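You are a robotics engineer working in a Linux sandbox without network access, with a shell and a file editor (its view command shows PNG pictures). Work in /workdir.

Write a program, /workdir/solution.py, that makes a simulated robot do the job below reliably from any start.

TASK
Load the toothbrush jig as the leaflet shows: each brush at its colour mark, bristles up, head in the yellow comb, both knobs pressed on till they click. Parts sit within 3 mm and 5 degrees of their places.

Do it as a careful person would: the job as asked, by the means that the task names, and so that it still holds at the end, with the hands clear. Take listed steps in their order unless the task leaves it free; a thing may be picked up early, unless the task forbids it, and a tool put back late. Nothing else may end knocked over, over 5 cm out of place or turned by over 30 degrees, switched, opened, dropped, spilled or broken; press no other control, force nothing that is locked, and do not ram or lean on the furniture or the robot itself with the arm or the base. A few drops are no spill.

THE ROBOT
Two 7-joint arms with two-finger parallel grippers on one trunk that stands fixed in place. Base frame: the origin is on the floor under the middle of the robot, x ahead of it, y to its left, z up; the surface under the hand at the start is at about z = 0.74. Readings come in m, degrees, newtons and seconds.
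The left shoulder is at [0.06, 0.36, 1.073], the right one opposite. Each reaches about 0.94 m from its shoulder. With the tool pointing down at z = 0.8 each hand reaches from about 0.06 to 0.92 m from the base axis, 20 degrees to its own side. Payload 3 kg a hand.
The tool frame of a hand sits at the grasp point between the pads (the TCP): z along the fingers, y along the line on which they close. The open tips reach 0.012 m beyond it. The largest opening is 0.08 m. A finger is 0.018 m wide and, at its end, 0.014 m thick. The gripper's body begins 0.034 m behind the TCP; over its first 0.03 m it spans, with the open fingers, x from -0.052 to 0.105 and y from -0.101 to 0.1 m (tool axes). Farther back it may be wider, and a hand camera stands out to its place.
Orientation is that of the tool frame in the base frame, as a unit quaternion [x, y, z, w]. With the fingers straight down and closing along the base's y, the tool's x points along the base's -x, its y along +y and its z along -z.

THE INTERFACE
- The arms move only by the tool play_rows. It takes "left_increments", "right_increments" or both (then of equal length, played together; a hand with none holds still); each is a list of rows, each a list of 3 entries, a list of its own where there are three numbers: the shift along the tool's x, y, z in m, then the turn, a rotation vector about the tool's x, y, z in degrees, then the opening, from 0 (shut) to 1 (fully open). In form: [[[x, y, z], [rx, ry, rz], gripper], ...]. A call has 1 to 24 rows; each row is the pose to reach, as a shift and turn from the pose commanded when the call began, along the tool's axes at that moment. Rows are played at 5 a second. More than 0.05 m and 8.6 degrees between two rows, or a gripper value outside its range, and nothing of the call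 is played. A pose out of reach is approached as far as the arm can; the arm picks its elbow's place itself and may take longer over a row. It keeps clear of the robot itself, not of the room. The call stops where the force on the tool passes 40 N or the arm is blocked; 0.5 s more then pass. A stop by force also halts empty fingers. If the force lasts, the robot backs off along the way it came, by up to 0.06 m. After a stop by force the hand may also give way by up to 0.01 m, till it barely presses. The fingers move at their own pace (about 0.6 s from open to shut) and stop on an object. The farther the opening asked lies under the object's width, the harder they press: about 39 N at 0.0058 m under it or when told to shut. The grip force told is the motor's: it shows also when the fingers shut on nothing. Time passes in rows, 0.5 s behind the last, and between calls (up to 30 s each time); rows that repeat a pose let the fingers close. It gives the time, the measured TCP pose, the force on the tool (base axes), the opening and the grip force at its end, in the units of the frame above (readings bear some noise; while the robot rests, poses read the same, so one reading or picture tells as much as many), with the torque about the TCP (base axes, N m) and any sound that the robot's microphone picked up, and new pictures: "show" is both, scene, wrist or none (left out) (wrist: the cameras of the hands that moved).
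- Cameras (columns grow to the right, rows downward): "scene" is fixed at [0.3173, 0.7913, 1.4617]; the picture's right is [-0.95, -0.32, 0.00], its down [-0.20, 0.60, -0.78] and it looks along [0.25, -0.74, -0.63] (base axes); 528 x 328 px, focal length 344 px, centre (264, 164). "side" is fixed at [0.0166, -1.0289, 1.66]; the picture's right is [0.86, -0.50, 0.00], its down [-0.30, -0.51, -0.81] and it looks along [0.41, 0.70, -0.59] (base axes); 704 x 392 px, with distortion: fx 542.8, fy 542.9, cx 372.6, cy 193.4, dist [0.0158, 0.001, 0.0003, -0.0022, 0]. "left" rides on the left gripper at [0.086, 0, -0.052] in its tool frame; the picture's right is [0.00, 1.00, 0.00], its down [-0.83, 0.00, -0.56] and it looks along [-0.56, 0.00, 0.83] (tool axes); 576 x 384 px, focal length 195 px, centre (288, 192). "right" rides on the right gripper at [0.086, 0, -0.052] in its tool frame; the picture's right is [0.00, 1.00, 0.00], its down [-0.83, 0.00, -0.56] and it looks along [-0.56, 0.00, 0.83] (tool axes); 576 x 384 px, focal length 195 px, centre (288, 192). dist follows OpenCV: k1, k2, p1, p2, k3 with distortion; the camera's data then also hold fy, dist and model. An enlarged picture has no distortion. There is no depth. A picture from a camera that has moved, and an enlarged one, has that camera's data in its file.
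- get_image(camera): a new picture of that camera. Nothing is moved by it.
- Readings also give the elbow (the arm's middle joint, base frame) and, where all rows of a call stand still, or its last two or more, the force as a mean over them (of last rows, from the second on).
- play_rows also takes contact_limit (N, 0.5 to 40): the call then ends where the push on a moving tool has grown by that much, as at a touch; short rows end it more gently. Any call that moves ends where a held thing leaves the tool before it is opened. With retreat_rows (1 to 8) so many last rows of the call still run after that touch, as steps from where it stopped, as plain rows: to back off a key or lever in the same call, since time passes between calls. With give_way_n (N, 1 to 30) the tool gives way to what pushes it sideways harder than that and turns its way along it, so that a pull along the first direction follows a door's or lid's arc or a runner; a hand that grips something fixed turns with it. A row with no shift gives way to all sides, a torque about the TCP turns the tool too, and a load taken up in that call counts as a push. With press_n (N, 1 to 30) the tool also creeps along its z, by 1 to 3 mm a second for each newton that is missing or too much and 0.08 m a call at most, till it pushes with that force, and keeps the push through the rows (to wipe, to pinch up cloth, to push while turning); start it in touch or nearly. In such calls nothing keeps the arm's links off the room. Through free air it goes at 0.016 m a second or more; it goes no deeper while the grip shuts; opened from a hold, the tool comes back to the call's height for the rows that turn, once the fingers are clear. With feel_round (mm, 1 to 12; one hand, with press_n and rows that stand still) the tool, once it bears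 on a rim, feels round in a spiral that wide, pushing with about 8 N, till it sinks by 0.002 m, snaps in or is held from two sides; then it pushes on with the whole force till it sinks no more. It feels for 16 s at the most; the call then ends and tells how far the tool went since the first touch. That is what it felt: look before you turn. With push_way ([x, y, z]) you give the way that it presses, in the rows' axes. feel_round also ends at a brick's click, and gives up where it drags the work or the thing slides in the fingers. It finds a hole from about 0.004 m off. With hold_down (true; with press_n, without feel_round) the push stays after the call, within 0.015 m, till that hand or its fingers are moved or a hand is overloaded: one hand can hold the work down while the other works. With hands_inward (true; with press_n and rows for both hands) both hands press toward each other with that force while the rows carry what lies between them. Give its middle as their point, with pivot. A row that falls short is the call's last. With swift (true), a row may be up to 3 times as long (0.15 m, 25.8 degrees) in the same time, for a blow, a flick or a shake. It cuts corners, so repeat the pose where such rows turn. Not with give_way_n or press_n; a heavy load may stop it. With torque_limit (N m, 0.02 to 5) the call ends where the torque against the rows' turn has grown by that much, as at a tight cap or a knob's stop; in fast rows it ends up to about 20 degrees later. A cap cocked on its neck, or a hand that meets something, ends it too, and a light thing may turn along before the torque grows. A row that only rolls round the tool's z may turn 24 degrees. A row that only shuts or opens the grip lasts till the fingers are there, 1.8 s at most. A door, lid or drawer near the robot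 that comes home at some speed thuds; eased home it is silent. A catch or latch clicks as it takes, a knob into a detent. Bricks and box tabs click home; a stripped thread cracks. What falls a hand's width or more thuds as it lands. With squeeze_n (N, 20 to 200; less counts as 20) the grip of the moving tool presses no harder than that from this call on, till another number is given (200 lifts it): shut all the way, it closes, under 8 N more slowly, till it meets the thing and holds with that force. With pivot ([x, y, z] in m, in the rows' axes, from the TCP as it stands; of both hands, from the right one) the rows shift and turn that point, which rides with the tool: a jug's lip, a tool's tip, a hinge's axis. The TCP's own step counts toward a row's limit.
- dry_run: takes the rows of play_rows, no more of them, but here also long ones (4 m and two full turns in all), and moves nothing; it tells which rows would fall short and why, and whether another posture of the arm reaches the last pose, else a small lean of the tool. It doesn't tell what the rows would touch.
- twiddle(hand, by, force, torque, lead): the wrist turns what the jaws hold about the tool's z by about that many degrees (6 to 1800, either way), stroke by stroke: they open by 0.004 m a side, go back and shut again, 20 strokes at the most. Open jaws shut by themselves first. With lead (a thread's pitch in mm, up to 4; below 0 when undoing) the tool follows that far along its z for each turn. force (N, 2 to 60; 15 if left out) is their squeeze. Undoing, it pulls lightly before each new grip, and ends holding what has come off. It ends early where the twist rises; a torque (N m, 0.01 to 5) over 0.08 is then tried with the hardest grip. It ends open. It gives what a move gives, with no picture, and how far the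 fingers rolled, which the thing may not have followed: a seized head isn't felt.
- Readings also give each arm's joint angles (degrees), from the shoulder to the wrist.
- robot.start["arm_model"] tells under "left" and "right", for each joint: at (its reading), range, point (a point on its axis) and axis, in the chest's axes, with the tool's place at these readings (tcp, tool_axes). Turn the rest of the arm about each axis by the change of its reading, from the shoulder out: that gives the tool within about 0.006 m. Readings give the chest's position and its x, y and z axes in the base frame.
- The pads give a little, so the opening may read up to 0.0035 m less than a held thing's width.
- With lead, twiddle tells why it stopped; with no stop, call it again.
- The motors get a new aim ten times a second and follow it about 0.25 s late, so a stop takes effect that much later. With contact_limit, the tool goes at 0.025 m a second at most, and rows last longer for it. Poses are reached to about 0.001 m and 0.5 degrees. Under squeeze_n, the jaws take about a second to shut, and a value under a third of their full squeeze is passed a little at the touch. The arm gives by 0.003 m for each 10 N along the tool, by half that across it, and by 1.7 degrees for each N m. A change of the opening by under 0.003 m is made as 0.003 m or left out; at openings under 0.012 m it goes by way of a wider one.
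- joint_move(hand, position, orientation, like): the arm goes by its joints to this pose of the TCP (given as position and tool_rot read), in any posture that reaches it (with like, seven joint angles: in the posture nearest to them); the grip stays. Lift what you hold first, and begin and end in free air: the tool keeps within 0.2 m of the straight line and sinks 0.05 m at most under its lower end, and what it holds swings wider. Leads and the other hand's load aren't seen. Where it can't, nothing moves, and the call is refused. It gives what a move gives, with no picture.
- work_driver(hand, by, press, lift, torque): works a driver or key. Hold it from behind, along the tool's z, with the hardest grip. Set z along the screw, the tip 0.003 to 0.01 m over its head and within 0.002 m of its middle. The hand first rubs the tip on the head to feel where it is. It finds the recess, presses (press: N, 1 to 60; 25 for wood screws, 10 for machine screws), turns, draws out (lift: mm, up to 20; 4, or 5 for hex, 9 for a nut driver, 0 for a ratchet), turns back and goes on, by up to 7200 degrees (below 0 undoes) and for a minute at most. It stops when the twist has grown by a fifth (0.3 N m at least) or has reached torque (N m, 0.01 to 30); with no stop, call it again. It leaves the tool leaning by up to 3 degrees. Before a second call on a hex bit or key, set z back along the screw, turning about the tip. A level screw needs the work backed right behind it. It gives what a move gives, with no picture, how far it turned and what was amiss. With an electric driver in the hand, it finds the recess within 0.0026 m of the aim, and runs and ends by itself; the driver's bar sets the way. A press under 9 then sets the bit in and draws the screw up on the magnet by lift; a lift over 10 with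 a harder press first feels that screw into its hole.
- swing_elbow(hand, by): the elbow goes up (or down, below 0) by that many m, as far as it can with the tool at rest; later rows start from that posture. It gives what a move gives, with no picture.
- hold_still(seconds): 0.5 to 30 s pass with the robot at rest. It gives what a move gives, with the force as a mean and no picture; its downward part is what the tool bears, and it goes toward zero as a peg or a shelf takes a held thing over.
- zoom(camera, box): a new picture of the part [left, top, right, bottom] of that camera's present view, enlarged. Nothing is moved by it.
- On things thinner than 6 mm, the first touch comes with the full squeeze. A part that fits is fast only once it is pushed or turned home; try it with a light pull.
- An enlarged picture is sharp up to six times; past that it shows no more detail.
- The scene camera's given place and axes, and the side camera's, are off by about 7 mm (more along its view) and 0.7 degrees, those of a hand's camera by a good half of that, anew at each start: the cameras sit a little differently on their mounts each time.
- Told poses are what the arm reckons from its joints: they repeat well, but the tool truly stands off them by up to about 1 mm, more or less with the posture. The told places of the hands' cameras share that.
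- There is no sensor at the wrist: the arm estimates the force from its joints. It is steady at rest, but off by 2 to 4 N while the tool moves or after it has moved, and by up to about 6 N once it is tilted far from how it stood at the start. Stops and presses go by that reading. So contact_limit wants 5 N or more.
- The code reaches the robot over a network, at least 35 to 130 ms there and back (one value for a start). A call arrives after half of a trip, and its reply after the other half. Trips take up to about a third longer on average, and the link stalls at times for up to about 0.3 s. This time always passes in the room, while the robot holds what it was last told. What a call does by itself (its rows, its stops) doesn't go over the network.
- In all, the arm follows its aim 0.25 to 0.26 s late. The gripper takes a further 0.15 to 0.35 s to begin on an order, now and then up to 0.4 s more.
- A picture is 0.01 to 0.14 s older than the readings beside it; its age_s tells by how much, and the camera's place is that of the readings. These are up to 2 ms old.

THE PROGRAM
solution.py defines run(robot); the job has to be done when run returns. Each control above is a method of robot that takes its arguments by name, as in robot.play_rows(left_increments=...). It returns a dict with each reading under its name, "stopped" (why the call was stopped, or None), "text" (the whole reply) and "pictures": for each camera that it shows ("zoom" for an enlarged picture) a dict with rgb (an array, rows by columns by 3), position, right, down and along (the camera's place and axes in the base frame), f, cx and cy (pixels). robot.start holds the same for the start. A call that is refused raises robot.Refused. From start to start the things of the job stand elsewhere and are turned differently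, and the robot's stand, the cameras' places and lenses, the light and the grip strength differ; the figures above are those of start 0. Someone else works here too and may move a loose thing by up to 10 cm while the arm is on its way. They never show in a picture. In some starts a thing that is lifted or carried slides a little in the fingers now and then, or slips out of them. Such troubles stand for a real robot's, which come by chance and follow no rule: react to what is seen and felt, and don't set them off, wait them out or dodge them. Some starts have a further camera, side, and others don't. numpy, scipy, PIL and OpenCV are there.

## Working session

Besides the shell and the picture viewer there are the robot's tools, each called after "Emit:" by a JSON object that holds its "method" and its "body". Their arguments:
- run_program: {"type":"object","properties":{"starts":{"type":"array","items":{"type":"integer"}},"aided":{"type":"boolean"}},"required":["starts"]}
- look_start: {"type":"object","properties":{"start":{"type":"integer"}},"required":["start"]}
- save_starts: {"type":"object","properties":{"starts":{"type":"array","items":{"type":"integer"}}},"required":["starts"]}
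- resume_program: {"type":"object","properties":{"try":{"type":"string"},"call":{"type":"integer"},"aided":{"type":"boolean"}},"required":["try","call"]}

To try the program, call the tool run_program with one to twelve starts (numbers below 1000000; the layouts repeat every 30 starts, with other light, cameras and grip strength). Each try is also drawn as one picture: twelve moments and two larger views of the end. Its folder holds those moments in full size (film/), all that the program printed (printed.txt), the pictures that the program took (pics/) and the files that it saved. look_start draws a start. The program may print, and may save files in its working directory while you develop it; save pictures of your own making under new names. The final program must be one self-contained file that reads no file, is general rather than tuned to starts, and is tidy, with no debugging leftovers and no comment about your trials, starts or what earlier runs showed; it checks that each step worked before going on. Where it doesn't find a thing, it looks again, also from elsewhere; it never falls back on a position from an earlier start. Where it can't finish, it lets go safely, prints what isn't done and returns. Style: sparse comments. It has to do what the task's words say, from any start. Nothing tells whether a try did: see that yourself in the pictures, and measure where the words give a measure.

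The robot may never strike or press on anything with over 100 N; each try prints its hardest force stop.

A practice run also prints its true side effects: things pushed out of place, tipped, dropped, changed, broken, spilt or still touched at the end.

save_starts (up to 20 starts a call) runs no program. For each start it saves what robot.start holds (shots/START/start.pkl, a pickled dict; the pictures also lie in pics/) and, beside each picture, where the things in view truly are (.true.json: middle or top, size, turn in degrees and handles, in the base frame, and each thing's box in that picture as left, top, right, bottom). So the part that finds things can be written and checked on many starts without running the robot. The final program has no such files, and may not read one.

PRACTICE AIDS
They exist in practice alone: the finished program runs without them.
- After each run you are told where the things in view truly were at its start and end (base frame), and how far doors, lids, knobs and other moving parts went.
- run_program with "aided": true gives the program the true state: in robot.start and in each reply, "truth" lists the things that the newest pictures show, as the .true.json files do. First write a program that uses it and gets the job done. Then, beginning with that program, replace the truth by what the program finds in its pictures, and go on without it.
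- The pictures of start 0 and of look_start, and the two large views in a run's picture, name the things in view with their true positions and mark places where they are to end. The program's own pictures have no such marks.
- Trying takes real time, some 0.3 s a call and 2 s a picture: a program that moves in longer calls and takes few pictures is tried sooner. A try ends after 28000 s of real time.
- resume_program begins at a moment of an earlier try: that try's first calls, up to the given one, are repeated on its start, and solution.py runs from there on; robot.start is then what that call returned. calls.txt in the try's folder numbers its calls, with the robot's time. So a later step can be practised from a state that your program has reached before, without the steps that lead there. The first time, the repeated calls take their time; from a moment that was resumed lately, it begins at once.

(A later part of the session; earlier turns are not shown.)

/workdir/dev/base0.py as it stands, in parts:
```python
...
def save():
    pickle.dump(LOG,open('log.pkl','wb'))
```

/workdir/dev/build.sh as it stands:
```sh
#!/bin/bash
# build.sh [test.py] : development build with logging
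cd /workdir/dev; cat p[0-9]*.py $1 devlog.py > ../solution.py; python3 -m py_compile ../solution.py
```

Emit:
{"method": "run_program", "body": {"starts": [101,102,103,104,106,107,109,110,113,116,117,119]}}

```text
start 101: the program ran to its end; ended at 650 s after 387 calls; force stops 0; side effects: none; picture: runs/041_start101/film.png
truly, at the start (base frame, m): handle comb middle [0.527, -0.006, 0.753], turned -94.0 degrees; neck comb middle [0.814, -0.004, 0.753], turned -90.0 degrees; sample toothbrush middle [0.311, 0.261, 0.749], turned -87.0 degrees; sample toothbrush middle [0.442, -0.215, 0.749], turned 172.0 degrees; sample toothbrush middle [0.668, 0.37, 0.749], turned 101.0 degrees; sample toothbrush middle [0.578, -0.354, 0.749], turned 109.0 degrees; sample toothbrush middle [0.813, 0.293, 0.749], turned -92.0 degrees; sample toothbrush middle [0.752, -0.311, 0.749], turned 78.0 degrees; sample toothbrush middle [0.412, 0.225, 0.749], turned 110.0 degrees; sample toothbrush middle [0.837, -0.32, 0.749], turned -68.0 degrees; sample toothbrush middle [0.663, -0.295, 0.749], turned -83.0 degrees; sample toothbrush middle [0.735, 0.306, 0.749], turned -79.0 degrees; keeper bar middle [0.88, 0.145, 0.745], turned 94.0 degrees; push knob middle [0.36, 0.083, 0.749], turned 129.0 degrees; push knob middle [0.432, -0.146, 0.749], turned -174.0 degrees
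truly, at the end (base frame, m): handle comb middle [0.635, 0.001, 0.763], turned -90.0 degrees; neck comb middle [0.732, 0.001, 0.763], turned -90.0 degrees; sample toothbrush middle [0.683, 0.132, 0.775], turned 0.0 degrees; sample toothbrush middle [0.683, 0.102, 0.775], turned 0.0 degrees; sample toothbrush middle [0.684, 0.074, 0.775], turned 0.0 degrees; sample toothbrush middle [0.683, -0.042, 0.775], turned 0.0 degrees; sample toothbrush middle [0.683, 0.044, 0.775], turned 0.0 degrees; sample toothbrush middle [0.684, -0.014, 0.775], turned 0.0 degrees; sample toothbrush middle [0.683, 0.015, 0.775], turned 0.0 degrees; sample toothbrush middle [0.684, -0.072, 0.775], turned 0.0 degrees; sample toothbrush middle [0.684, -0.13, 0.775], turned 0.0 degrees; sample toothbrush middle [0.683, -0.1, 0.775], turned 0.0 degrees; keeper bar middle [0.689, 0.0, 0.784], turned 90.0 degrees; push knob middle [0.689, 0.166, 0.799], turned 129.0 degrees; push knob middle [0.689, -0.166, 0.799], turned -173.0 degrees
The jig is loaded.

start 102: the program ran to its end; ended at 748 s after 440 calls; force stops 0; side effects: none; picture: runs/041_start102/film.png
truly, at the start (base frame, m): handle comb middle [0.401, 0.083, 0.753], turned 78.0 degrees; neck comb middle [0.811, 0.019, 0.753], turned -90.0 degrees; sample toothbrush middle [0.382, 0.375, 0.749], turned 168.0 degrees; sample toothbrush middle [0.469, -0.178, 0.749], turned 170.0 degrees; sample toothbrush middle [0.666, 0.345, 0.749], turned 85.0 degrees; sample toothbrush middle [0.596, -0.256, 0.749], turned 86.0 degrees; sample toothbrush middle [0.804, 0.392, 0.749], turned -75.0 degrees; sample toothbrush middle [0.753, -0.228, 0.749], turned 87.0 degrees; sample toothbrush middle [0.544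, 0.325, 0.749], turned -97.0 degrees; sample toothbrush middle [0.841, -0.326, 0.749], turned 113.0 degrees; sample toothbrush middle [0.674, -0.246, 0.749], turned 107.0 degrees; sample toothbrush middle [0.731, 0.425, 0.749], turned -95.0 degrees; keeper bar middle [0.873, 0.165, 0.745], turned -93.0 degrees; push knob middle [0.501, 0.127, 0.749], turned -67.0 degrees; push knob middle [0.545, -0.06, 0.749], turned 59.0 degrees
truly, at the end (base frame, m): handle comb middle [0.635, 0.051, 0.763], turned 90.0 degrees; neck comb middle [0.732, 0.051, 0.763], turned -90.0 degrees; sample toothbrush middle [0.683, 0.182, 0.775], turned 0.0 degrees; sample toothbrush middle [0.684, 0.152, 0.775], turned 0.0 degrees; sample toothbrush middle [0.684, 0.124, 0.775], turned 0.0 degrees; sample toothbrush middle [0.683, 0.007, 0.775], turned 0.0 degrees; sample toothbrush middle [0.683, 0.094, 0.775], turned 0.0 degrees; sample toothbrush middle [0.684, 0.037, 0.775], turned 0.0 degrees; sample toothbrush middle [0.685, 0.066, 0.775], turned 0.0 degrees; sample toothbrush middle [0.684, -0.021, 0.775], turned 0.0 degrees; sample toothbrush middle [0.684, -0.08, 0.775], turned 0.0 degrees; sample toothbrush middle [0.684, -0.05, 0.775], turned 0.0 degrees; keeper bar middle [0.689, 0.05, 0.784], turned -90.0 degrees; push knob middle [0.689, 0.216, 0.799], turned -66.0 degrees; push knob middle [0.689, -0.116, 0.799], turned 59.0 degrees
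Looking again: the yellow comb is not where it was.
Looking again: the green brush slipped out of the fingers.
The jig is loaded.

start 103: the program ran to its end; ended at 1283 s after 679 calls; force stops 1, the hardest at 47 N; side effects: none; picture: runs/041_start103/film.png
truly, at the start (base frame, m): handle comb middle [0.5, -0.017, 0.753], turned -69.0 degrees; neck comb middle [0.824, -0.02, 0.753], turned -90.0 degrees; sample toothbrush middle [0.497, 0.269, 0.749], turned -129.0 degrees; sample toothbrush middle [0.421, -0.31, 0.749], turned -81.0 degrees; sample toothbrush middle [0.675, 0.374, 0.749], turned 91.0 degrees; sample toothbrush middle [0.539, -0.276, 0.749], turned -78.0 degrees; sample toothbrush middle [0.884, 0.273, 0.749], turned -24.0 degrees; sample toothbrush middle [0.761, -0.278, 0.749], turned 85.0 degrees; sample toothbrush middle [0.598, 0.328, 0.749], turned 81.0 degrees; sample toothbrush middle [0.857, -0.343, 0.749], turned 107.0 degrees; sample toothbrush middle [0.661, -0.297, 0.749], turned -64.0 degrees; sample toothbrush middle [0.753, 0.454, 0.749], turned -118.0 degrees; keeper bar middle [0.871, 0.035, 0.745], turned -91.0 degrees; push knob middle [0.399, 0.082, 0.749], turned 2.0 degrees; push knob middle [0.399, -0.102, 0.749], turned 55.0 degrees
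truly, at the end (base frame, m): handle comb middle [0.635, 0.051, 0.763], turned -90.0 degrees; neck comb middle [0.732, 0.051, 0.763], turned -90.0 degrees; sample toothbrush middle [0.683, 0.181, 0.775], turned 0.0 degrees; sample toothbrush middle [0.683, 0.152, 0.775], turned 0.0 degrees; sample toothbrush middle [0.683, 0.123, 0.775], turned 0.0 degrees; sample toothbrush middle [0.683, 0.037, 0.775], turned 0.0 degrees; sample toothbrush middle [0.683, 0.066, 0.775], turned 0.0 degrees; sample toothbrush middle [0.683, 0.007, 0.775], turned 0.0 degrees; sample toothbrush middle [0.683, 0.095, 0.775], turned 0.0 degrees; sample toothbrush middle [0.683, -0.021, 0.775], turned 0.0 degrees; sample toothbrush middle [0.683, -0.08, 0.775], turned 0.0 degrees; sample toothbrush middle [0.683, -0.05, 0.775], turned 0.0 degrees; keeper bar middle [0.689, 0.05, 0.784], turned -90.0 degrees; push knob middle [0.689, 0.216, 0.799], turned 2.0 degrees; push knob middle [0.689, -0.116, 0.799], turned 56.0 degrees
Looking again: the blue comb did not go in.
Looking again: the orange brush is not where it was.
Looking again: the white brush does not lie as it was put.
The jig is loaded.

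start 104: the program ran to its end; ended at 740 s after 422 calls; force stops 0; side effects: none; picture: runs/041_start104/film.png
truly, at the start (base frame, m): handle comb middle [0.448, 0.162, 0.753], turned -74.0 degrees; neck comb middle [0.826, 0.166, 0.753], turned 90.0 degrees; sample toothbrush middle [0.417, 0.462, 0.749], turned -55.0 degrees; sample toothbrush middle [0.403, -0.253, 0.749], turned 138.0 degrees; sample toothbrush middle [0.683, 0.548, 0.749], turned 88.0 degrees; sample toothbrush middle [0.545, -0.207, 0.749], turned 86.0 degrees; sample toothbrush middle [0.866, 0.519, 0.749], turned 142.0 degrees; sample toothbrush middle [0.755, -0.176, 0.749], turned 90.0 degrees; sample toothbrush middle [0.565, 0.46, 0.749], turned -47.0 degrees; sample toothbrush middle [0.845, -0.261, 0.749], turned -86.0 degrees; sample toothbrush middle [0.669, -0.215, 0.749], turned -95.0 degrees; sample toothbrush middle [0.733, 0.434, 0.749], turned -89.0 degrees; keeper bar middle [0.864, 0.182, 0.745], turned -90.0 degrees; push knob middle [0.524, 0.256, 0.749], turned 101.0 degrees; push knob middle [0.506, -0.042, 0.749], turned 89.0 degrees
truly, at the end (base frame, m): handle comb middle [0.635, 0.151, 0.763], turned -90.0 degrees; neck comb middle [0.732, 0.151, 0.763], turned 90.0 degrees; sample toothbrush middle [0.683, 0.282, 0.775], turned 0.0 degrees; sample toothbrush middle [0.684, 0.252, 0.775], turned 0.0 degrees; sample toothbrush middle [0.683, 0.224, 0.775], turned 0.0 degrees; sample toothbrush middle [0.683, 0.108, 0.775], turned 0.0 degrees; sample toothbrush middle [0.684, 0.195, 0.775], turned 0.0 degrees; sample toothbrush middle [0.683, 0.137, 0.775], turned 0.0 degrees; sample toothbrush middle [0.683, 0.166, 0.775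], turned 0.0 degrees; sample toothbrush middle [0.683, 0.078, 0.775], turned -1.0 degrees; sample toothbrush middle [0.684, 0.02, 0.775], turned 0.0 degrees; sample toothbrush middle [0.683, 0.05, 0.775], turned 0.0 degrees; keeper bar middle [0.689, 0.15, 0.784], turned -90.0 degrees; push knob middle [0.689, 0.316, 0.799], turned 101.0 degrees; push knob middle [0.689, -0.016, 0.799], turned 89.0 degrees
Looking again: the white brush is not where it was.
The jig is loaded.

start 106: the program ran to its end; ended at 667 s after 402 calls; force stops 0; side effects: none; picture: runs/041_start106/film.png
truly, at the start (base frame, m): handle comb middle [0.433, -0.001, 0.753], turned 134.0 degrees; neck comb middle [0.823, -0.016, 0.753], turned -93.0 degrees; sample toothbrush middle [0.489, 0.281, 0.749], turned -91.0 degrees; sample toothbrush middle [0.374, -0.352, 0.749], turned -19.0 degrees; sample toothbrush middle [0.668, 0.292, 0.749], turned 97.0 degrees; sample toothbrush middle [0.518, -0.365, 0.749], turned 79.0 degrees; sample toothbrush middle [0.834, 0.282, 0.749], turned -116.0 degrees; sample toothbrush middle [0.721, -0.488, 0.749], turned -89.0 degrees; sample toothbrush middle [0.54, 0.282, 0.749], turned 78.0 degrees; sample toothbrush middle [0.786, -0.324, 0.749], turned -103.0 degrees; sample toothbrush middle [0.606, -0.434, 0.749], turned 100.0 degrees; sample toothbrush middle [0.75, 0.245, 0.749], turned -82.0 degrees; keeper bar middle [0.877, -0.05, 0.745], turned -90.0 degrees; push knob middle [0.586, 0.151, 0.749], turned 55.0 degrees; push knob middle [0.458, -0.213, 0.749], turned 106.0 degrees
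truly, at the end (base frame, m): handle comb middle [0.635, -0.049, 0.763], turned 90.0 degrees; neck comb middle [0.732, -0.049, 0.763], turned 90.0 degrees; sample toothbrush middle [0.683, 0.082, 0.775], turned 0.0 degrees; sample toothbrush middle [0.683, 0.053, 0.775], turned 0.0 degrees; sample toothbrush middle [0.683, 0.024, 0.775], turned 0.0 degrees; sample toothbrush middle [0.683, -0.064, 0.775], turned 0.0 degrees; sample toothbrush middle [0.684, -0.034, 0.775], turned 0.0 degrees; sample toothbrush middle [0.683, -0.092, 0.775], turned 0.0 degrees; sample toothbrush middle [0.685, -0.006, 0.775], turned 0.0 degrees; sample toothbrush middle [0.684, -0.121, 0.775], turned 0.0 degrees; sample toothbrush middle [0.683, -0.18, 0.775], turned 0.0 degrees; sample toothbrush middle [0.683, -0.15, 0.775], turned 0.0 degrees; keeper bar middle [0.689, -0.049, 0.784], turned -90.0 degrees; push knob middle [0.689, 0.116, 0.799], turned 56.0 degrees; push knob middle [0.689, -0.216, 0.799], turned 106.0 degrees
The jig is loaded.

start 107: the program ran to its end; ended at 652 s after 394 calls; force stops 0; side effects: none; picture: runs/041_start107/film.png
truly, at the start (base frame, m): handle comb middle [0.498, -0.014, 0.753], turned 79.0 degrees; neck comb middle [0.824, 0.006, 0.753], turned -89.0 degrees; sample toothbrush middle [0.47, 0.396, 0.749], turned 108.0 degrees; sample toothbrush middle [0.412, -0.326, 0.749], turned 145.0 degrees; sample toothbrush middle [0.685, 0.403, 0.749], turned 94.0 degrees; sample toothbrush middle [0.613, -0.382, 0.749], turned 93.0 degrees; sample toothbrush middle [0.815, 0.384, 0.749], turned -90.0 degrees; sample toothbrush middle [0.737, -0.266, 0.749], turned 95.0 degrees; sample toothbrush middle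 [0.603, 0.34, 0.749], turned -68.0 degrees; sample toothbrush middle [0.86, -0.367, 0.749], turned -78.0 degrees; sample toothbrush middle [0.663, -0.294, 0.749], turned -84.0 degrees; sample toothbrush middle [0.758, 0.383, 0.749], turned -97.0 degrees; keeper bar middle [0.869, 0.049, 0.745], turned -91.0 degrees; push knob middle [0.449, 0.174, 0.749], turned 153.0 degrees; push knob middle [0.396, -0.126, 0.749], turned -119.0 degrees
truly, at the end (base frame, m): handle comb middle [0.635, 0.051, 0.763], turned 90.0 degrees; neck comb middle [0.732, 0.051, 0.763], turned -90.0 degrees; sample toothbrush middle [0.684, 0.182, 0.775], turned 0.0 degrees; sample toothbrush middle [0.683, 0.153, 0.775], turned 0.0 degrees; sample toothbrush middle [0.684, 0.124, 0.775], turned 0.0 degrees; sample toothbrush middle [0.683, 0.008, 0.775], turned 0.0 degrees; sample toothbrush middle [0.683, 0.095, 0.775], turned 0.0 degrees; sample toothbrush middle [0.684, 0.037, 0.775], turned 0.0 degrees; sample toothbrush middle [0.684, 0.066, 0.775], turned 0.0 degrees; sample toothbrush middle [0.683, -0.021, 0.775], turned 0.0 degrees; sample toothbrush middle [0.685, -0.08, 0.775], turned 0.0 degrees; sample toothbrush middle [0.684, -0.05, 0.775], turned 0.0 degrees; keeper bar middle [0.69, 0.05, 0.784], turned -90.0 degrees; push knob middle [0.689, 0.216, 0.799], turned 153.0 degrees; push knob middle [0.689, -0.116, 0.799], turned -119.0 degrees
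The jig is loaded.

start 109: the program ran to its end; ended at 795 s after 466 calls; force stops 0; side effects: none; picture: runs/041_start109/film.png
truly, at the start (base frame, m): handle comb middle [0.471, 0.014, 0.753], turned -70.0 degrees; neck comb middle [0.816, -0.024, 0.753], turned -92.0 degrees; sample toothbrush middle [0.456, 0.358, 0.749], turned -118.0 degrees; sample toothbrush middle [0.334, -0.32, 0.749], turned 66.0 degrees; sample toothbrush middle [0.646, 0.31, 0.749], turned 91.0 degrees; sample toothbrush middle [0.5, -0.339, 0.749], turned 88.0 degrees; sample toothbrush middle [0.886, 0.3, 0.749], turned 47.0 degrees; sample toothbrush middle [0.721, -0.387, 0.749], turned 92.0 degrees; sample toothbrush middle [0.596, 0.26, 0.749], turned 93.0 degrees; sample toothbrush middle [0.809, -0.379, 0.749], turned -56.0 degrees; sample toothbrush middle [0.66, -0.467, 0.749], turned -102.0 degrees; sample toothbrush middle [0.762, 0.279, 0.749], turned 75.0 degrees; keeper bar middle [0.869, -0.067, 0.745], turned -89.0 degrees; push knob middle [0.538, 0.226, 0.749], turned 138.0 degrees; push knob middle [0.573, -0.249, 0.749], turned 160.0 degrees
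truly, at the end (base frame, m): handle comb middle [0.635, -0.049, 0.763], turned -90.0 degrees; neck comb middle [0.732, -0.049, 0.763], turned 90.0 degrees; sample toothbrush middle [0.683, 0.082, 0.775], turned 0.0 degrees; sample toothbrush middle [0.684, 0.053, 0.775], turned 0.0 degrees; sample toothbrush middle [0.684, 0.024, 0.775], turned 0.0 degrees; sample toothbrush middle [0.683, -0.063, 0.775], turned 0.0 degrees; sample toothbrush middle [0.684, -0.005, 0.775], turned 0.0 degrees; sample toothbrush middle [0.683, -0.092, 0.775], turned 0.0 degrees; sample toothbrush middle [0.684, -0.034, 0.775], turned 0.0 degrees; sample toothbrush middle [0.684, -0.121, 0.775], turned 0.0 degrees; sample toothbrush middle [0.684, -0.18, 0.775], turned 0.0 degrees; sample toothbrush middle [0.683, -0.151, 0.775], turned 0.0 degrees; keeper bar middle [0.689, -0.049, 0.784], turned -90.0 degrees; push knob middle [0.689, 0.116, 0.799], turned 138.0 degrees; push knob middle [0.689, -0.216, 0.799], turned 161.0 degrees
Looking again: the pink brush slipped out of the fingers.
Looking again: the white brush slipped out of the fingers.
The jig is loaded.

start 110: the program ran to its end; ended at 923 s after 527 calls; force stops 0; side effects: none; picture: runs/041_start110/film.png
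truly, at the start (base frame, m): handle comb middle [0.471, -0.086, 0.753], turned -116.0 degrees; neck comb middle [0.806, -0.029, 0.753], turned -86.0 degrees; sample toothbrush middle [0.475, 0.256, 0.749], turned 71.0 degrees; sample toothbrush middle [0.492, -0.36, 0.749], turned 17.0 degrees; sample toothbrush middle [0.676, 0.267, 0.749], turned 90.0 degrees; sample toothbrush middle [0.615, -0.374, 0.749], turned 89.0 degrees; sample toothbrush middle [0.846, 0.266, 0.749], turned -133.0 degrees; sample toothbrush middle [0.741, -0.397, 0.749], turned -82.0 degrees; sample toothbrush middle [0.571, 0.305, 0.749], turned 99.0 degrees; sample toothbrush middle [0.83, -0.338, 0.749], turned 110.0 degrees; sample toothbrush middle [0.672, -0.419, 0.749], turned -75.0 degrees; sample toothbrush middle [0.733, 0.25, 0.749], turned -97.0 degrees; keeper bar middle [0.873, -0.033, 0.745], turned -92.0 degrees; push knob middle [0.45, 0.135, 0.749], turned -103.0 degrees; push knob middle [0.393, -0.259, 0.749], turned -11.0 degrees
truly, at the end (base frame, m): handle comb middle [0.635, -0.049, 0.763], turned -90.0 degrees; neck comb middle [0.732, -0.049, 0.763], turned -90.0 degrees; sample toothbrush middle [0.683, 0.081, 0.775], turned 0.0 degrees; sample toothbrush middle [0.683, 0.052, 0.775], turned 0.0 degrees; sample toothbrush middle [0.684, 0.023, 0.775], turned 0.0 degrees; sample toothbrush middle [0.684, -0.064, 0.775], turned 0.0 degrees; sample toothbrush middle [0.683, -0.006, 0.775], turned 0.0 degrees; sample toothbrush middle [0.684, -0.093, 0.775], turned 0.0 degrees; sample toothbrush middle [0.683, -0.035, 0.775], turned 0.0 degrees; sample toothbrush middle [0.683, -0.122, 0.775], turned 0.0 degrees; sample toothbrush middle [0.683, -0.18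, 0.775], turned 0.0 degrees; sample toothbrush middle [0.683, -0.151, 0.775], turned 0.0 degrees; keeper bar middle [0.689, -0.049, 0.784], turned -90.0 degrees; push knob middle [0.689, 0.116, 0.799], turned -107.0 degrees; push knob middle [0.689, -0.216, 0.799], turned -11.0 degrees
Looking again: the blue comb slipped out of the fingers.
Looking again: the white brush does not lie as it was put.
Looking again: the brass knob slipped out of the fingers.
The jig is loaded.

start 113: the program ran to its end; ended at 1556 s after 795 calls; force stops 0; side effects: none; picture: runs/041_start113/film.png
truly, at the start (base frame, m): handle comb middle [0.401, 0.007, 0.753], turned 99.0 degrees; neck comb middle [0.831, 0.007, 0.753], turned -91.0 degrees; sample toothbrush middle [0.488, 0.27, 0.749], turned 81.0 degrees; sample toothbrush middle [0.394, -0.286, 0.749], turned -127.0 degrees; sample toothbrush middle [0.546, 0.225, 0.749], turned 83.0 degrees; sample toothbrush middle [0.591, -0.328, 0.749], turned 99.0 degrees; sample toothbrush middle [0.888, 0.312, 0.749], turned -134.0 degrees; sample toothbrush middle [0.75, -0.363, 0.749], turned 89.0 degrees; sample toothbrush middle [0.674, 0.398, 0.749], turned -101.0 degrees; sample toothbrush middle [0.826, -0.334, 0.749], turned -88.0 degrees; sample toothbrush middle [0.663, -0.376, 0.749], turned 97.0 degrees; sample toothbrush middle [0.753, 0.274, 0.749], turned 79.0 degrees; keeper bar middle [0.882, -0.169, 0.745], turned 93.0 degrees; push knob middle [0.513, 0.104, 0.749], turned 148.0 degrees; push knob middle [0.536, -0.259, 0.749], turned -175.0 degrees
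truly, at the end (base frame, m): handle comb middle [0.635, -0.049, 0.763], turned 90.0 degrees; neck comb middle [0.732, -0.049, 0.763], turned -90.0 degrees; sample toothbrush middle [0.683, 0.082, 0.775], turned 0.0 degrees; sample toothbrush middle [0.683, 0.052, 0.775], turned 0.0 degrees; sample toothbrush middle [0.683, 0.023, 0.775], turned 0.0 degrees; sample toothbrush middle [0.684, -0.063, 0.775], turned 0.0 degrees; sample toothbrush middle [0.684, -0.034, 0.775], turned 0.0 degrees; sample toothbrush middle [0.683, -0.092, 0.775], turned 0.0 degrees; sample toothbrush middle [0.683, -0.005, 0.775], turned 0.0 degrees; sample toothbrush middle [0.683, -0.121, 0.775], turned 0.0 degrees; sample toothbrush middle [0.683, -0.18, 0.775], turned 0.0 degrees; sample toothbrush middle [0.684, -0.15, 0.775], turned 0.0 degrees; keeper bar middle [0.688, -0.05, 0.784], turned 90.0 degrees; push knob middle [0.689, 0.116, 0.799], turned 149.0 degrees; push knob middle [0.689, -0.216, 0.799], turned -174.0 degrees
Looking again: the blue comb slipped out of the fingers.
Looking again: the yellow comb slipped out of the fingers.
Looking again: the pink brush slipped out of the fingers.
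Looking again: the green brush slipped out of the fingers.
The jig is loaded.

start 116: the program ran to its end; ended at 682 s after 401 calls; force stops 0; side effects: none; picture: runs/041_start116/film.png
truly, at the start (base frame, m): handle comb middle [0.496, -0.002, 0.753], turned -99.0 degrees; neck comb middle [0.817, 0.088, 0.753], turned -91.0 degrees; sample toothbrush middle [0.476, 0.369, 0.749], turned 91.0 degrees; sample toothbrush middle [0.421, -0.228, 0.749], turned 171.0 degrees; sample toothbrush middle [0.678, 0.372, 0.749], turned 82.0 degrees; sample toothbrush middle [0.555, -0.308, 0.749], turned 95.0 degrees; sample toothbrush middle [0.883, 0.488, 0.749], turned -31.0 degrees; sample toothbrush middle [0.735, -0.254, 0.749], turned 96.0 degrees; sample toothbrush middle [0.536, 0.275, 0.749], turned 85.0 degrees; sample toothbrush middle [0.823, -0.302, 0.749], turned -86.0 degrees; sample toothbrush middle [0.614, -0.297, 0.749], turned -79.0 degrees; sample toothbrush middle [0.744, 0.414, 0.749], turned -80.0 degrees; keeper bar middle [0.867, 0.031, 0.745], turned -89.0 degrees; push knob middle [0.425, 0.194, 0.749], turned 148.0 degrees; push knob middle [0.429, 0.005, 0.749], turned -2.0 degrees
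truly, at the end (base frame, m): handle comb middle [0.635, 0.051, 0.763], turned -90.0 degrees; neck comb middle [0.732, 0.051, 0.763], turned -90.0 degrees; sample toothbrush middle [0.683, 0.182, 0.775], turned 0.0 degrees; sample toothbrush middle [0.683, 0.153, 0.775], turned 0.0 degrees; sample toothbrush middle [0.683, 0.124, 0.775], turned 0.0 degrees; sample toothbrush middle [0.683, 0.008, 0.775], turned 0.0 degrees; sample toothbrush middle [0.683, 0.095, 0.775], turned 0.0 degrees; sample toothbrush middle [0.683, 0.037, 0.775], turned 0.0 degrees; sample toothbrush middle [0.685, 0.066, 0.775], turned 0.0 degrees; sample toothbrush middle [0.685, -0.021, 0.775], turned 0.0 degrees; sample toothbrush middle [0.683, -0.08, 0.775], turned 0.0 degrees; sample toothbrush middle [0.684, -0.05, 0.775], turned 0.0 degrees; keeper bar middle [0.689, 0.05, 0.784], turned -90.0 degrees; push knob middle [0.689, 0.216, 0.799], turned 148.0 degrees; push knob middle [0.689, -0.116, 0.799], turned -2.0 degrees
The jig is loaded.

start 117: the program ran to its end; ended at 587 s after 353 calls; force stops 0; side effects: none; picture: runs/041_start117/film.png
truly, at the start (base frame, m): handle comb middle [0.517, -0.083, 0.753], turned -97.0 degrees; neck comb middle [0.827, -0.054, 0.753], turned 88.0 degrees; sample toothbrush middle [0.471, 0.252, 0.749], turned -83.0 degrees; sample toothbrush middle [0.352, -0.316, 0.749], turned 82.0 degrees; sample toothbrush middle [0.691, 0.29, 0.749], turned 112.0 degrees; sample toothbrush middle [0.569, -0.374, 0.749], turned 117.0 degrees; sample toothbrush middle [0.807, 0.278, 0.749], turned -87.0 degrees; sample toothbrush middle [0.758, -0.327, 0.749], turned 90.0 degrees; sample toothbrush middle [0.537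, 0.268, 0.749], turned 88.0 degrees; sample toothbrush middle [0.821, -0.34, 0.749], turned 88.0 degrees; sample toothbrush middle [0.699, -0.347, 0.749], turned -79.0 degrees; sample toothbrush middle [0.76, 0.293, 0.749], turned -92.0 degrees; keeper bar middle [0.877, -0.124, 0.745], turned -90.0 degrees; push knob middle [0.349, 0.066, 0.749], turned 94.0 degrees; push knob middle [0.454, -0.23, 0.749], turned -157.0 degrees
truly, at the end (base frame, m): handle comb middle [0.635, -0.049, 0.763], turned -90.0 degrees; neck comb middle [0.732, -0.05, 0.763], turned 90.0 degrees; sample toothbrush middle [0.683, 0.081, 0.775], turned 0.0 degrees; sample toothbrush middle [0.683, 0.052, 0.775], turned 0.0 degrees; sample toothbrush middle [0.683, 0.023, 0.775], turned 0.0 degrees; sample toothbrush middle [0.684, -0.093, 0.775], turned 0.0 degrees; sample toothbrush middle [0.683, -0.006, 0.775], turned 0.0 degrees; sample toothbrush middle [0.684, -0.064, 0.775], turned 0.0 degrees; sample toothbrush middle [0.685, -0.035, 0.775], turned 0.0 degrees; sample toothbrush middle [0.683, -0.122, 0.775], turned 0.0 degrees; sample toothbrush middle [0.683, -0.18, 0.775], turned 0.0 degrees; sample toothbrush middle [0.684, -0.151, 0.775], turned 0.0 degrees; keeper bar middle [0.689, -0.05, 0.784], turned -90.0 degrees; push knob middle [0.689, 0.116, 0.799], turned 95.0 degrees; push knob middle [0.689, -0.216, 0.799], turned -157.0 degrees
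The jig is loaded.

start 119: the program ran to its end; ended at 715 s after 416 calls; force stops 0; side effects: none; picture: runs/041_start119/film.png
truly, at the start (base frame, m): handle comb middle [0.436, 0.016, 0.753], turned -44.0 degrees; neck comb middle [0.819, 0.072, 0.753], turned -95.0 degrees; sample toothbrush middle [0.342, 0.235, 0.749], turned -128.0 degrees; sample toothbrush middle [0.477, -0.257, 0.749], turned -117.0 degrees; sample toothbrush middle [0.658, 0.439, 0.749], turned 98.0 degrees; sample toothbrush middle [0.604, -0.333, 0.749], turned 90.0 degrees; sample toothbrush middle [0.844, 0.405, 0.749], turned -72.0 degrees; sample toothbrush middle [0.738, -0.297, 0.749], turned 100.0 degrees; sample toothbrush middle [0.531, 0.415, 0.749], turned 58.0 degrees; sample toothbrush middle [0.846, -0.362, 0.749], turned -131.0 degrees; sample toothbrush middle [0.66, -0.225, 0.749], turned -83.0 degrees; sample toothbrush middle [0.745, 0.346, 0.749], turned -79.0 degrees; keeper bar middle [0.877, 0.05, 0.745], turned -90.0 degrees; push knob middle [0.542, 0.273, 0.749], turned -53.0 degrees; push knob middle [0.386, -0.186, 0.749], turned -140.0 degrees
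truly, at the end (base frame, m): handle comb middle [0.635, 0.051, 0.763], turned -90.0 degrees; neck comb middle [0.732, 0.05, 0.763], turned 90.0 degrees; sample toothbrush middle [0.683, 0.181, 0.775], turned -1.0 degrees; sample toothbrush middle [0.683, 0.152, 0.775], turned 0.0 degrees; sample toothbrush middle [0.684, 0.123, 0.775], turned -1.0 degrees; sample toothbrush middle [0.684, 0.007, 0.775], turned 0.0 degrees; sample toothbrush middle [0.683, 0.065, 0.775], turned 0.0 degrees; sample toothbrush middle [0.683, 0.036, 0.775], turned 0.0 degrees; sample toothbrush middle [0.683, 0.094, 0.775], turned 0.0 degrees; sample toothbrush middle [0.684, -0.022, 0.775], turned 0.0 degrees; sample toothbrush middle [0.683, -0.08, 0.775], turned 0.0 degrees; sample toothbrush middle [0.683, -0.051, 0.775], turned 0.0 degrees; keeper bar middle [0.689, 0.049, 0.784], turned -90.0 degrees; push knob middle [0.689, 0.216, 0.799], turned -53.0 degrees; push knob middle [0.689, -0.116, 0.799], turned -140.0 degrees
The jig is loaded.
```

View /workdir/runs/041_start103/film.png

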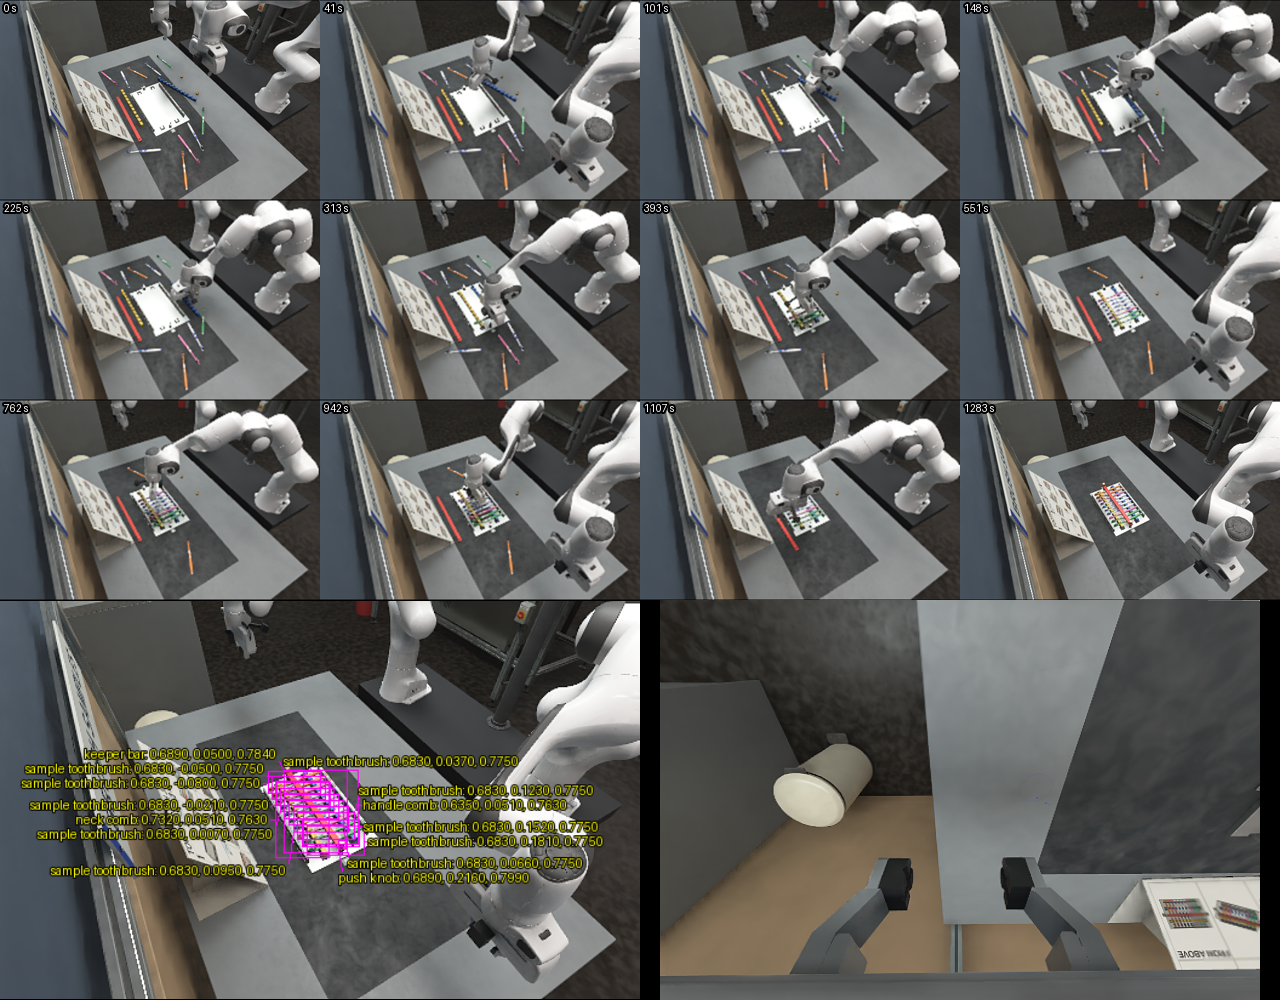

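```bash
cd /workdir/runs/041_start103; ls; ls film; grep -n -i "stop" calls.txt | cut -c1-220 | head -20; sed -n 1,5p calls.txt | cut -c1-200
```

```text
calls.txt
film
film.png
pics
printed.txt
solution.py
00_0s.png
01_41s.png
02_101s.png
03_148s.png
04_225s.png
05_313s.png
06_393s.png
07_551s.png
08_762s.png
09_942s.png
10_1107s.png
11_1283s.png
1 3.2 s play_rows
2 4.8 s play_rows
3 4.9 s get_image
4 7.4 s play_rows
5 7.5 s zoom
```

```bash
cd /workdir/dev && cp ../solution.py /workdir/dev/clean_v5.py && ./build.sh && cat mg.py | head -50; cat tr.sh
```

```text
import sys,re,glob,ast,numpy as np
for r in sorted(g for p in sys.argv[1:] for g in glob.glob('/workdir/runs/'+p+'*')):
    try: L=open(r+'/trace.txt').read().split('\n')
    except: print(r,'no trace'); continue
    out=[]; t=0; offs=0
    for l in L:
        if not l.startswith('#'):
            t=l.split()[0]
            if 'limit at 40' in l or 'blocked' in l or 'short' in l: out.append(f'{t}:STOP '+l.split('|')[-1][:70])
            continue
        w=l.split(); a=lambda i: float(w[i]); V=[ast.literal_eval(x) for x in re.findall(r'\[[-\d., e]+\]',l)]
        if w[0]=='##' and 'loaded.' not in l: out.append(f'{t}:'+' '.join(w[3:])[:45])
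        elif w[1]=='sight' and 0<a(4)<0.68: out.append(f'{t}:sight {w[2]} {w[3]} {w[4]}')
        elif w[1]=='gauge' and (a(4)<0.5 or max(map(abs,V[0][:3]))>4 or max(map(abs,V[0][3:]))>3): out.append(f'{t}:gauge {w[2]} {w[3]} {w[4]} {np.round(V[0]).astype(int).tolist()}')
        elif w[1] in('check','inspect') and (a(4)<0.65 or max(map(abs,V[0][:2]))>1.8 or abs(V[0][2])>2.8 or max(map(abs,V[0][3:]))>1.5): out.append(f'{t}:{w[1]} {w[2]} {w[3]} {w[4]} {np.round(V[0],1).tolist()}')
        elif w[1]=='aim' and (a(2)<0.6 or max(map(abs,V[0][:3]))>2): out.append(f'{t}:aim {w[2]} {np.round(V[0],1).tolist()}')
        elif w[1]=='examine': 
            g=float(l.split(']')[1].split()[0])
            if g<0.7 or any(V[0]) or abs(V[1][2]-740)>2: out.append(f'{t}:exam {w[2]} {w[3]} {V[0]} {g:.2f} {np.round(V[1]).astype(int).tolist()}')
        elif w[1] in('left','right') and float(l.split(']')[1].split()[0])<0.8: out.append(f'cal {w[1]} '+l.split(']')[1].split()[0])
        elif w[1]=='leaflet' and (a(2)<0.5 or a(3)<0.3): out.append(f'leaflet {w[2][:4]} {w[3][:4]}')
        elif w[1] in('handover','tilt'): out.append(w[1])
        elif len(w)>4 and w[2] in('comb','bar','brush','knob') and 1.05<a(3)+a(4)<1.3 and a(3)>0.6: out.append(f'det {w[1]} {w[2]} {w[3][:4]} {w[4]}')
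        if w[1]=='off':
            offs+=1
            if offs>1 and V[0][2]<3 or offs>2: out.append(f'{t}:wig{offs}')
        elif w[1] in('aim','gauge'): offs=0
    print(r[-11:],' | '.join(out).replace(', ',','))
#!/bin/bash
# tr.sh run from to : trace without joints
awk -v a=$2 -v b=$3 '{ if ($1+0>0) t=$1+0; if (t>=a && t<=b) print }' /workdir/runs/$1/trace.txt | sed -E 's/ q \[[^]]*\]//; s/, /,/g' | cut -c1-${4:-230}
```

Emit:
{"method": "run_program", "body": {"starts": [103,110]}}

```text
start 103: the program ran to its end; ended at 776 s after 453 calls; force stops 0; side effects: none; picture: runs/042_start103/film.png
truly, at the start (base frame, m): handle comb middle [0.5, -0.017, 0.753], turned -69.0 degrees; neck comb middle [0.824, -0.02, 0.753], turned -90.0 degrees; sample toothbrush middle [0.497, 0.269, 0.749], turned -129.0 degrees; sample toothbrush middle [0.421, -0.31, 0.749], turned -81.0 degrees; sample toothbrush middle [0.675, 0.374, 0.749], turned 91.0 degrees; sample toothbrush middle [0.539, -0.276, 0.749], turned -78.0 degrees; sample toothbrush middle [0.884, 0.273, 0.749], turned -24.0 degrees; sample toothbrush middle [0.761, -0.278, 0.749], turned 85.0 degrees; sample toothbrush middle [0.598, 0.328, 0.749], turned 81.0 degrees; sample toothbrush middle [0.857, -0.343, 0.749], turned 107.0 degrees; sample toothbrush middle [0.661, -0.297, 0.749], turned -64.0 degrees; sample toothbrush middle [0.753, 0.454, 0.749], turned -118.0 degrees; keeper bar middle [0.871, 0.035, 0.745], turned -91.0 degrees; push knob middle [0.399, 0.082, 0.749], turned 2.0 degrees; push knob middle [0.399, -0.102, 0.749], turned 55.0 degrees
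truly, at the end (base frame, m): handle comb middle [0.635, 0.051, 0.763], turned -90.0 degrees; neck comb middle [0.732, 0.051, 0.763], turned -90.0 degrees; sample toothbrush middle [0.683, 0.182, 0.775], turned 0.0 degrees; sample toothbrush middle [0.683, 0.153, 0.775], turned 0.0 degrees; sample toothbrush middle [0.683, 0.123, 0.775], turned 0.0 degrees; sample toothbrush middle [0.684, 0.037, 0.775], turned 0.0 degrees; sample toothbrush middle [0.683, 0.066, 0.775], turned 0.0 degrees; sample toothbrush middle [0.685, 0.008, 0.775], turned 0.0 degrees; sample toothbrush middle [0.684, 0.095, 0.775], turned 0.0 degrees; sample toothbrush middle [0.683, -0.021, 0.775], turned 0.0 degrees; sample toothbrush middle [0.683, -0.08, 0.775], turned 0.0 degrees; sample toothbrush middle [0.684, -0.05, 0.775], turned 0.0 degrees; keeper bar middle [0.689, 0.05, 0.784], turned -90.0 degrees; push knob middle [0.689, 0.216, 0.799], turned 2.0 degrees; push knob middle [0.689, -0.116, 0.799], turned 56.0 degrees
Looking again: the blue comb is not where it was.
The jig is loaded.
real 673 cpu 60

start 110: the program ran to its end; ended at 901 s after 507 calls; force stops 0; side effects: none; picture: runs/042_start110/film.png
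truly, at the start (base frame, m): handle comb middle [0.471, -0.086, 0.753], turned -116.0 degrees; neck comb middle [0.806, -0.029, 0.753], turned -86.0 degrees; sample toothbrush middle [0.475, 0.256, 0.749], turned 71.0 degrees; sample toothbrush middle [0.492, -0.36, 0.749], turned 17.0 degrees; sample toothbrush middle [0.676, 0.267, 0.749], turned 90.0 degrees; sample toothbrush middle [0.615, -0.374, 0.749], turned 89.0 degrees; sample toothbrush middle [0.846, 0.266, 0.749], turned -133.0 degrees; sample toothbrush middle [0.741, -0.397, 0.749], turned -82.0 degrees; sample toothbrush middle [0.571, 0.305, 0.749], turned 99.0 degrees; sample toothbrush middle [0.83, -0.338, 0.749], turned 110.0 degrees; sample toothbrush middle [0.672, -0.419, 0.749], turned -75.0 degrees; sample toothbrush middle [0.733, 0.25, 0.749], turned -97.0 degrees; keeper bar middle [0.873, -0.033, 0.745], turned -92.0 degrees; push knob middle [0.45, 0.135, 0.749], turned -103.0 degrees; push knob middle [0.393, -0.259, 0.749], turned -11.0 degrees
truly, at the end (base frame, m): handle comb middle [0.635, -0.049, 0.763], turned -90.0 degrees; neck comb middle [0.732, -0.05, 0.763], turned 90.0 degrees; sample toothbrush middle [0.683, 0.081, 0.775], turned -1.0 degrees; sample toothbrush middle [0.683, 0.052, 0.775], turned 0.0 degrees; sample toothbrush middle [0.684, 0.023, 0.775], turned -1.0 degrees; sample toothbrush middle [0.683, -0.064, 0.775], turned -1.0 degrees; sample toothbrush middle [0.683, -0.035, 0.775], turned -1.0 degrees; sample toothbrush middle [0.684, -0.093, 0.775], turned -1.0 degrees; sample toothbrush middle [0.683, -0.006, 0.775], turned 0.0 degrees; sample toothbrush middle [0.683, -0.122, 0.775], turned -1.0 degrees; sample toothbrush middle [0.683,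 -0.18, 0.775], turned 0.0 degrees; sample toothbrush middle [0.683, -0.151, 0.775], turned -1.0 degrees; keeper bar middle [0.689, -0.05, 0.784], turned -90.0 degrees; push knob middle [0.689, 0.116, 0.799], turned -103.0 degrees; push knob middle [0.689, -0.216, 0.799], turned -11.0 degrees
Looking again: the yellow comb slipped out of the fingers.
The jig is loaded.
real 770 cpu 68
```

```bash
cd /workdir/dev && python3 final.py >/dev/null; md5sum ../solution.py; cd /workdir/runs/041_start103; ls pics | grep png | wc -l; ls pics | grep png | tr '\n' ' ' | cut -c1-3000; echo; awk '$2>85 && $2<260' calls.txt | tr '\n' ';' | sed 's/ s play_rows/p/g; s/ s get_image/ IMG/g; s/ s zoom/ ZOOM/g'; cat printed.txt
```

```text
c6c42fe26436cedecbcadc5b49d4e0ab  ../solution.py
179
000_left.png 000_right.png 000_scene.png 000_side.png 003_left.png 006_zoom.png 007_zoom.png 009_zoom.png 012_zoom.png 014_zoom.png 017_zoom.png 018_zoom.png 020_left.png 023_left.png 025_left.png 027_left.png 031_zoom.png 032_zoom.png 035_zoom.png 037_zoom.png 040_zoom.png 042_zoom.png 043_zoom.png 046_right.png 048_right.png 051_right.png 053_right.png 059_left.png 066_left.png 069_left.png 079_left.png 081_left.png 091_left.png 094_left.png 102_left.png 104_left.png 107_left.png 109_left.png 113_right.png 115_right.png 117_right.png 119_right.png 125_zoom.png 128_zoom.png 130_zoom.png 132_left.png 139_left.png 141_left.png 148_left.png 151_zoom.png 157_right.png 159_right.png 169_left.png 176_left.png 178_left.png 187_left.png 189_zoom.png 196_left.png 202_zoom.png 209_left.png 216_zoom.png 218_zoom.png 226_left.png 232_zoom.png 234_zoom.png 242_left.png 248_zoom.png 250_zoom.png 257_left.png 263_zoom.png 266_zoom.png 273_left.png 279_zoom.png 283_zoom.png 291_right.png 297_zoom.png 299_zoom.png 306_right.png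 312_zoom.png 315_zoom.png 321_right.png 328_zoom.png 332_zoom.png 337_left.png 340_left.png 342_left.png 344_left.png 349_right.png 351_right.png 353_right.png 355_right.png 359_zoom.png 361_zoom.png 363_zoom.png 365_zoom.png 367_zoom.png 371_zoom.png 376_zoom.png 380_zoom.png 387_zoom.png 390_zoom.png 395_left.png 397_left.png 399_left.png 401_left.png 404_right.png 406_right.png 409_right.png 411_right.png 413_zoom.png 415_zoom.png 417_zoom.png 424_zoom.png 432_left.png 439_zoom.png 441_zoom.png 444_zoom.png 452_zoom.png 462_right.png 464_zoom.png 467_zoom.png 469_zoom.png 477_zoom.png 483_left.png 485_left.png 496_right.png 498_zoom.png 500_zoom.png 503_zoom.png 509_zoom.png 511_zoom.png 515_zoom.png 520_zoom.png 524_zoom.png 529_zoom.png 533_zoom.png 535_zoom.png 541_right.png 548_zoom.png 552_zoom.png 559_left.png 565_zoom.png 568_zoom.png 575_right.png 581_zoom.png 584_zoom.png 586_zoom.png 590_zoom.png 594_zoom.png 598_zoom.png 601_zoom.png 607_zoom.png 611_zoom.png 615_zoom.png 617_zoom.png 622_zoom.png 624_zoom.png 633_left.png 636_zoom.png 638_zoom.png 640_zoom.png 643_zoom.png 645_zoom.png 653_left.png 656_zoom.png 659_zoom.png 661_zoom.png 664_zoom.png 667_zoom.png 669_left.png 675_left.png 677_left.png 683_left.png 685_zoom.png 691_left.png 693_left.png 712_zoom.png 718_right.png 720_right.png 

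45 90.3p;46 95.3p;47 96.3p;48 96.4 IMG;49 98.0p;50 100.0p;51 101.2p;52 102.6p;53 105.1p;54 105.2 IMG;55 107.1p;56 107.2 IMG;57 108.7p;58 109.9p;59 114.6p;60 119.0p;61 123.4p;62 124.8p;63 126.6p;64 126.7 IMG;65 128.7p;66 128.8 IMG;67 130.0p;68 131.3p;69 135.7p;70 140.1p;71 144.5p;72 145.9p;73 147.3p;74 147.6 IMG;75 149.7p;76 149.8 IMG;77 151.2p;78 152.6p;79 153.6p;80 155.0p;81 156.5p;82 159.2p;83 159.2 IMG;84 162.9p;85 163.0 IMG;86 165.0p;87 165.1 IMG;88 167.1p;89 167.2 IMG;90 170.4p;91 174.4p;92 174.5 IMG;93 178.1p;94 178.2 IMG;95 180.2p;96 180.3 IMG;97 182.3p;98 182.4 IMG;99 200.3p;100 201.3p;101 204.8p;102 208.2p;103 208.3 ZOOM;104 212.1p;105 212.2 ZOOM;106 216.0p;107 216.1 ZOOM;108 221.5p;109 221.6 IMG;110 222.7p;111 224.7p;112 225.9p;113 227.3p;114 229.5p;115 229.6 IMG;116 231.5p;117 231.7 IMG;118 232.8p;119 234.3p;120 235.5p;121 236.9p;122 238.4p;123 238.5 IMG;124 243.6p;125 248.2p;126 248.3 ZOOM;127 249.9p;128 251.9p;129 253.1p;130 254.5p;131 254.6 IMG;132 258.6p;133 258.7 IMG;Looking again: the blue comb did not go in.
Looking again: the orange brush is not where it was.
Looking again: the white brush does not lie as it was put.
The jig is loaded.
```

```bash
cd /workdir/runs/041_start103/pics; python3 - <<'E'
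from PIL import Image, ImageDraw
def mont(names,out,cols=3,w=576,h=384):
    M=Image.new('RGB',(cols*w,((len(names)+cols-1)//cols)*h))
    for i,n in enumerate(names):
        im=Image.open(n+'.png').convert('RGB').resize((w,h)); ImageDraw.Draw(im).text((4,4),n,fill=(255,255,0)); M.paste(im,((i%cols)*w,(i//cols)*h))
    M.save(out)
mont(['059_left','066_left','069_left','079_left','081_left','091_left','094_left','102_left','104_left'],'/workdir/pics/m1.png')
E
```

```text
(no output)
```

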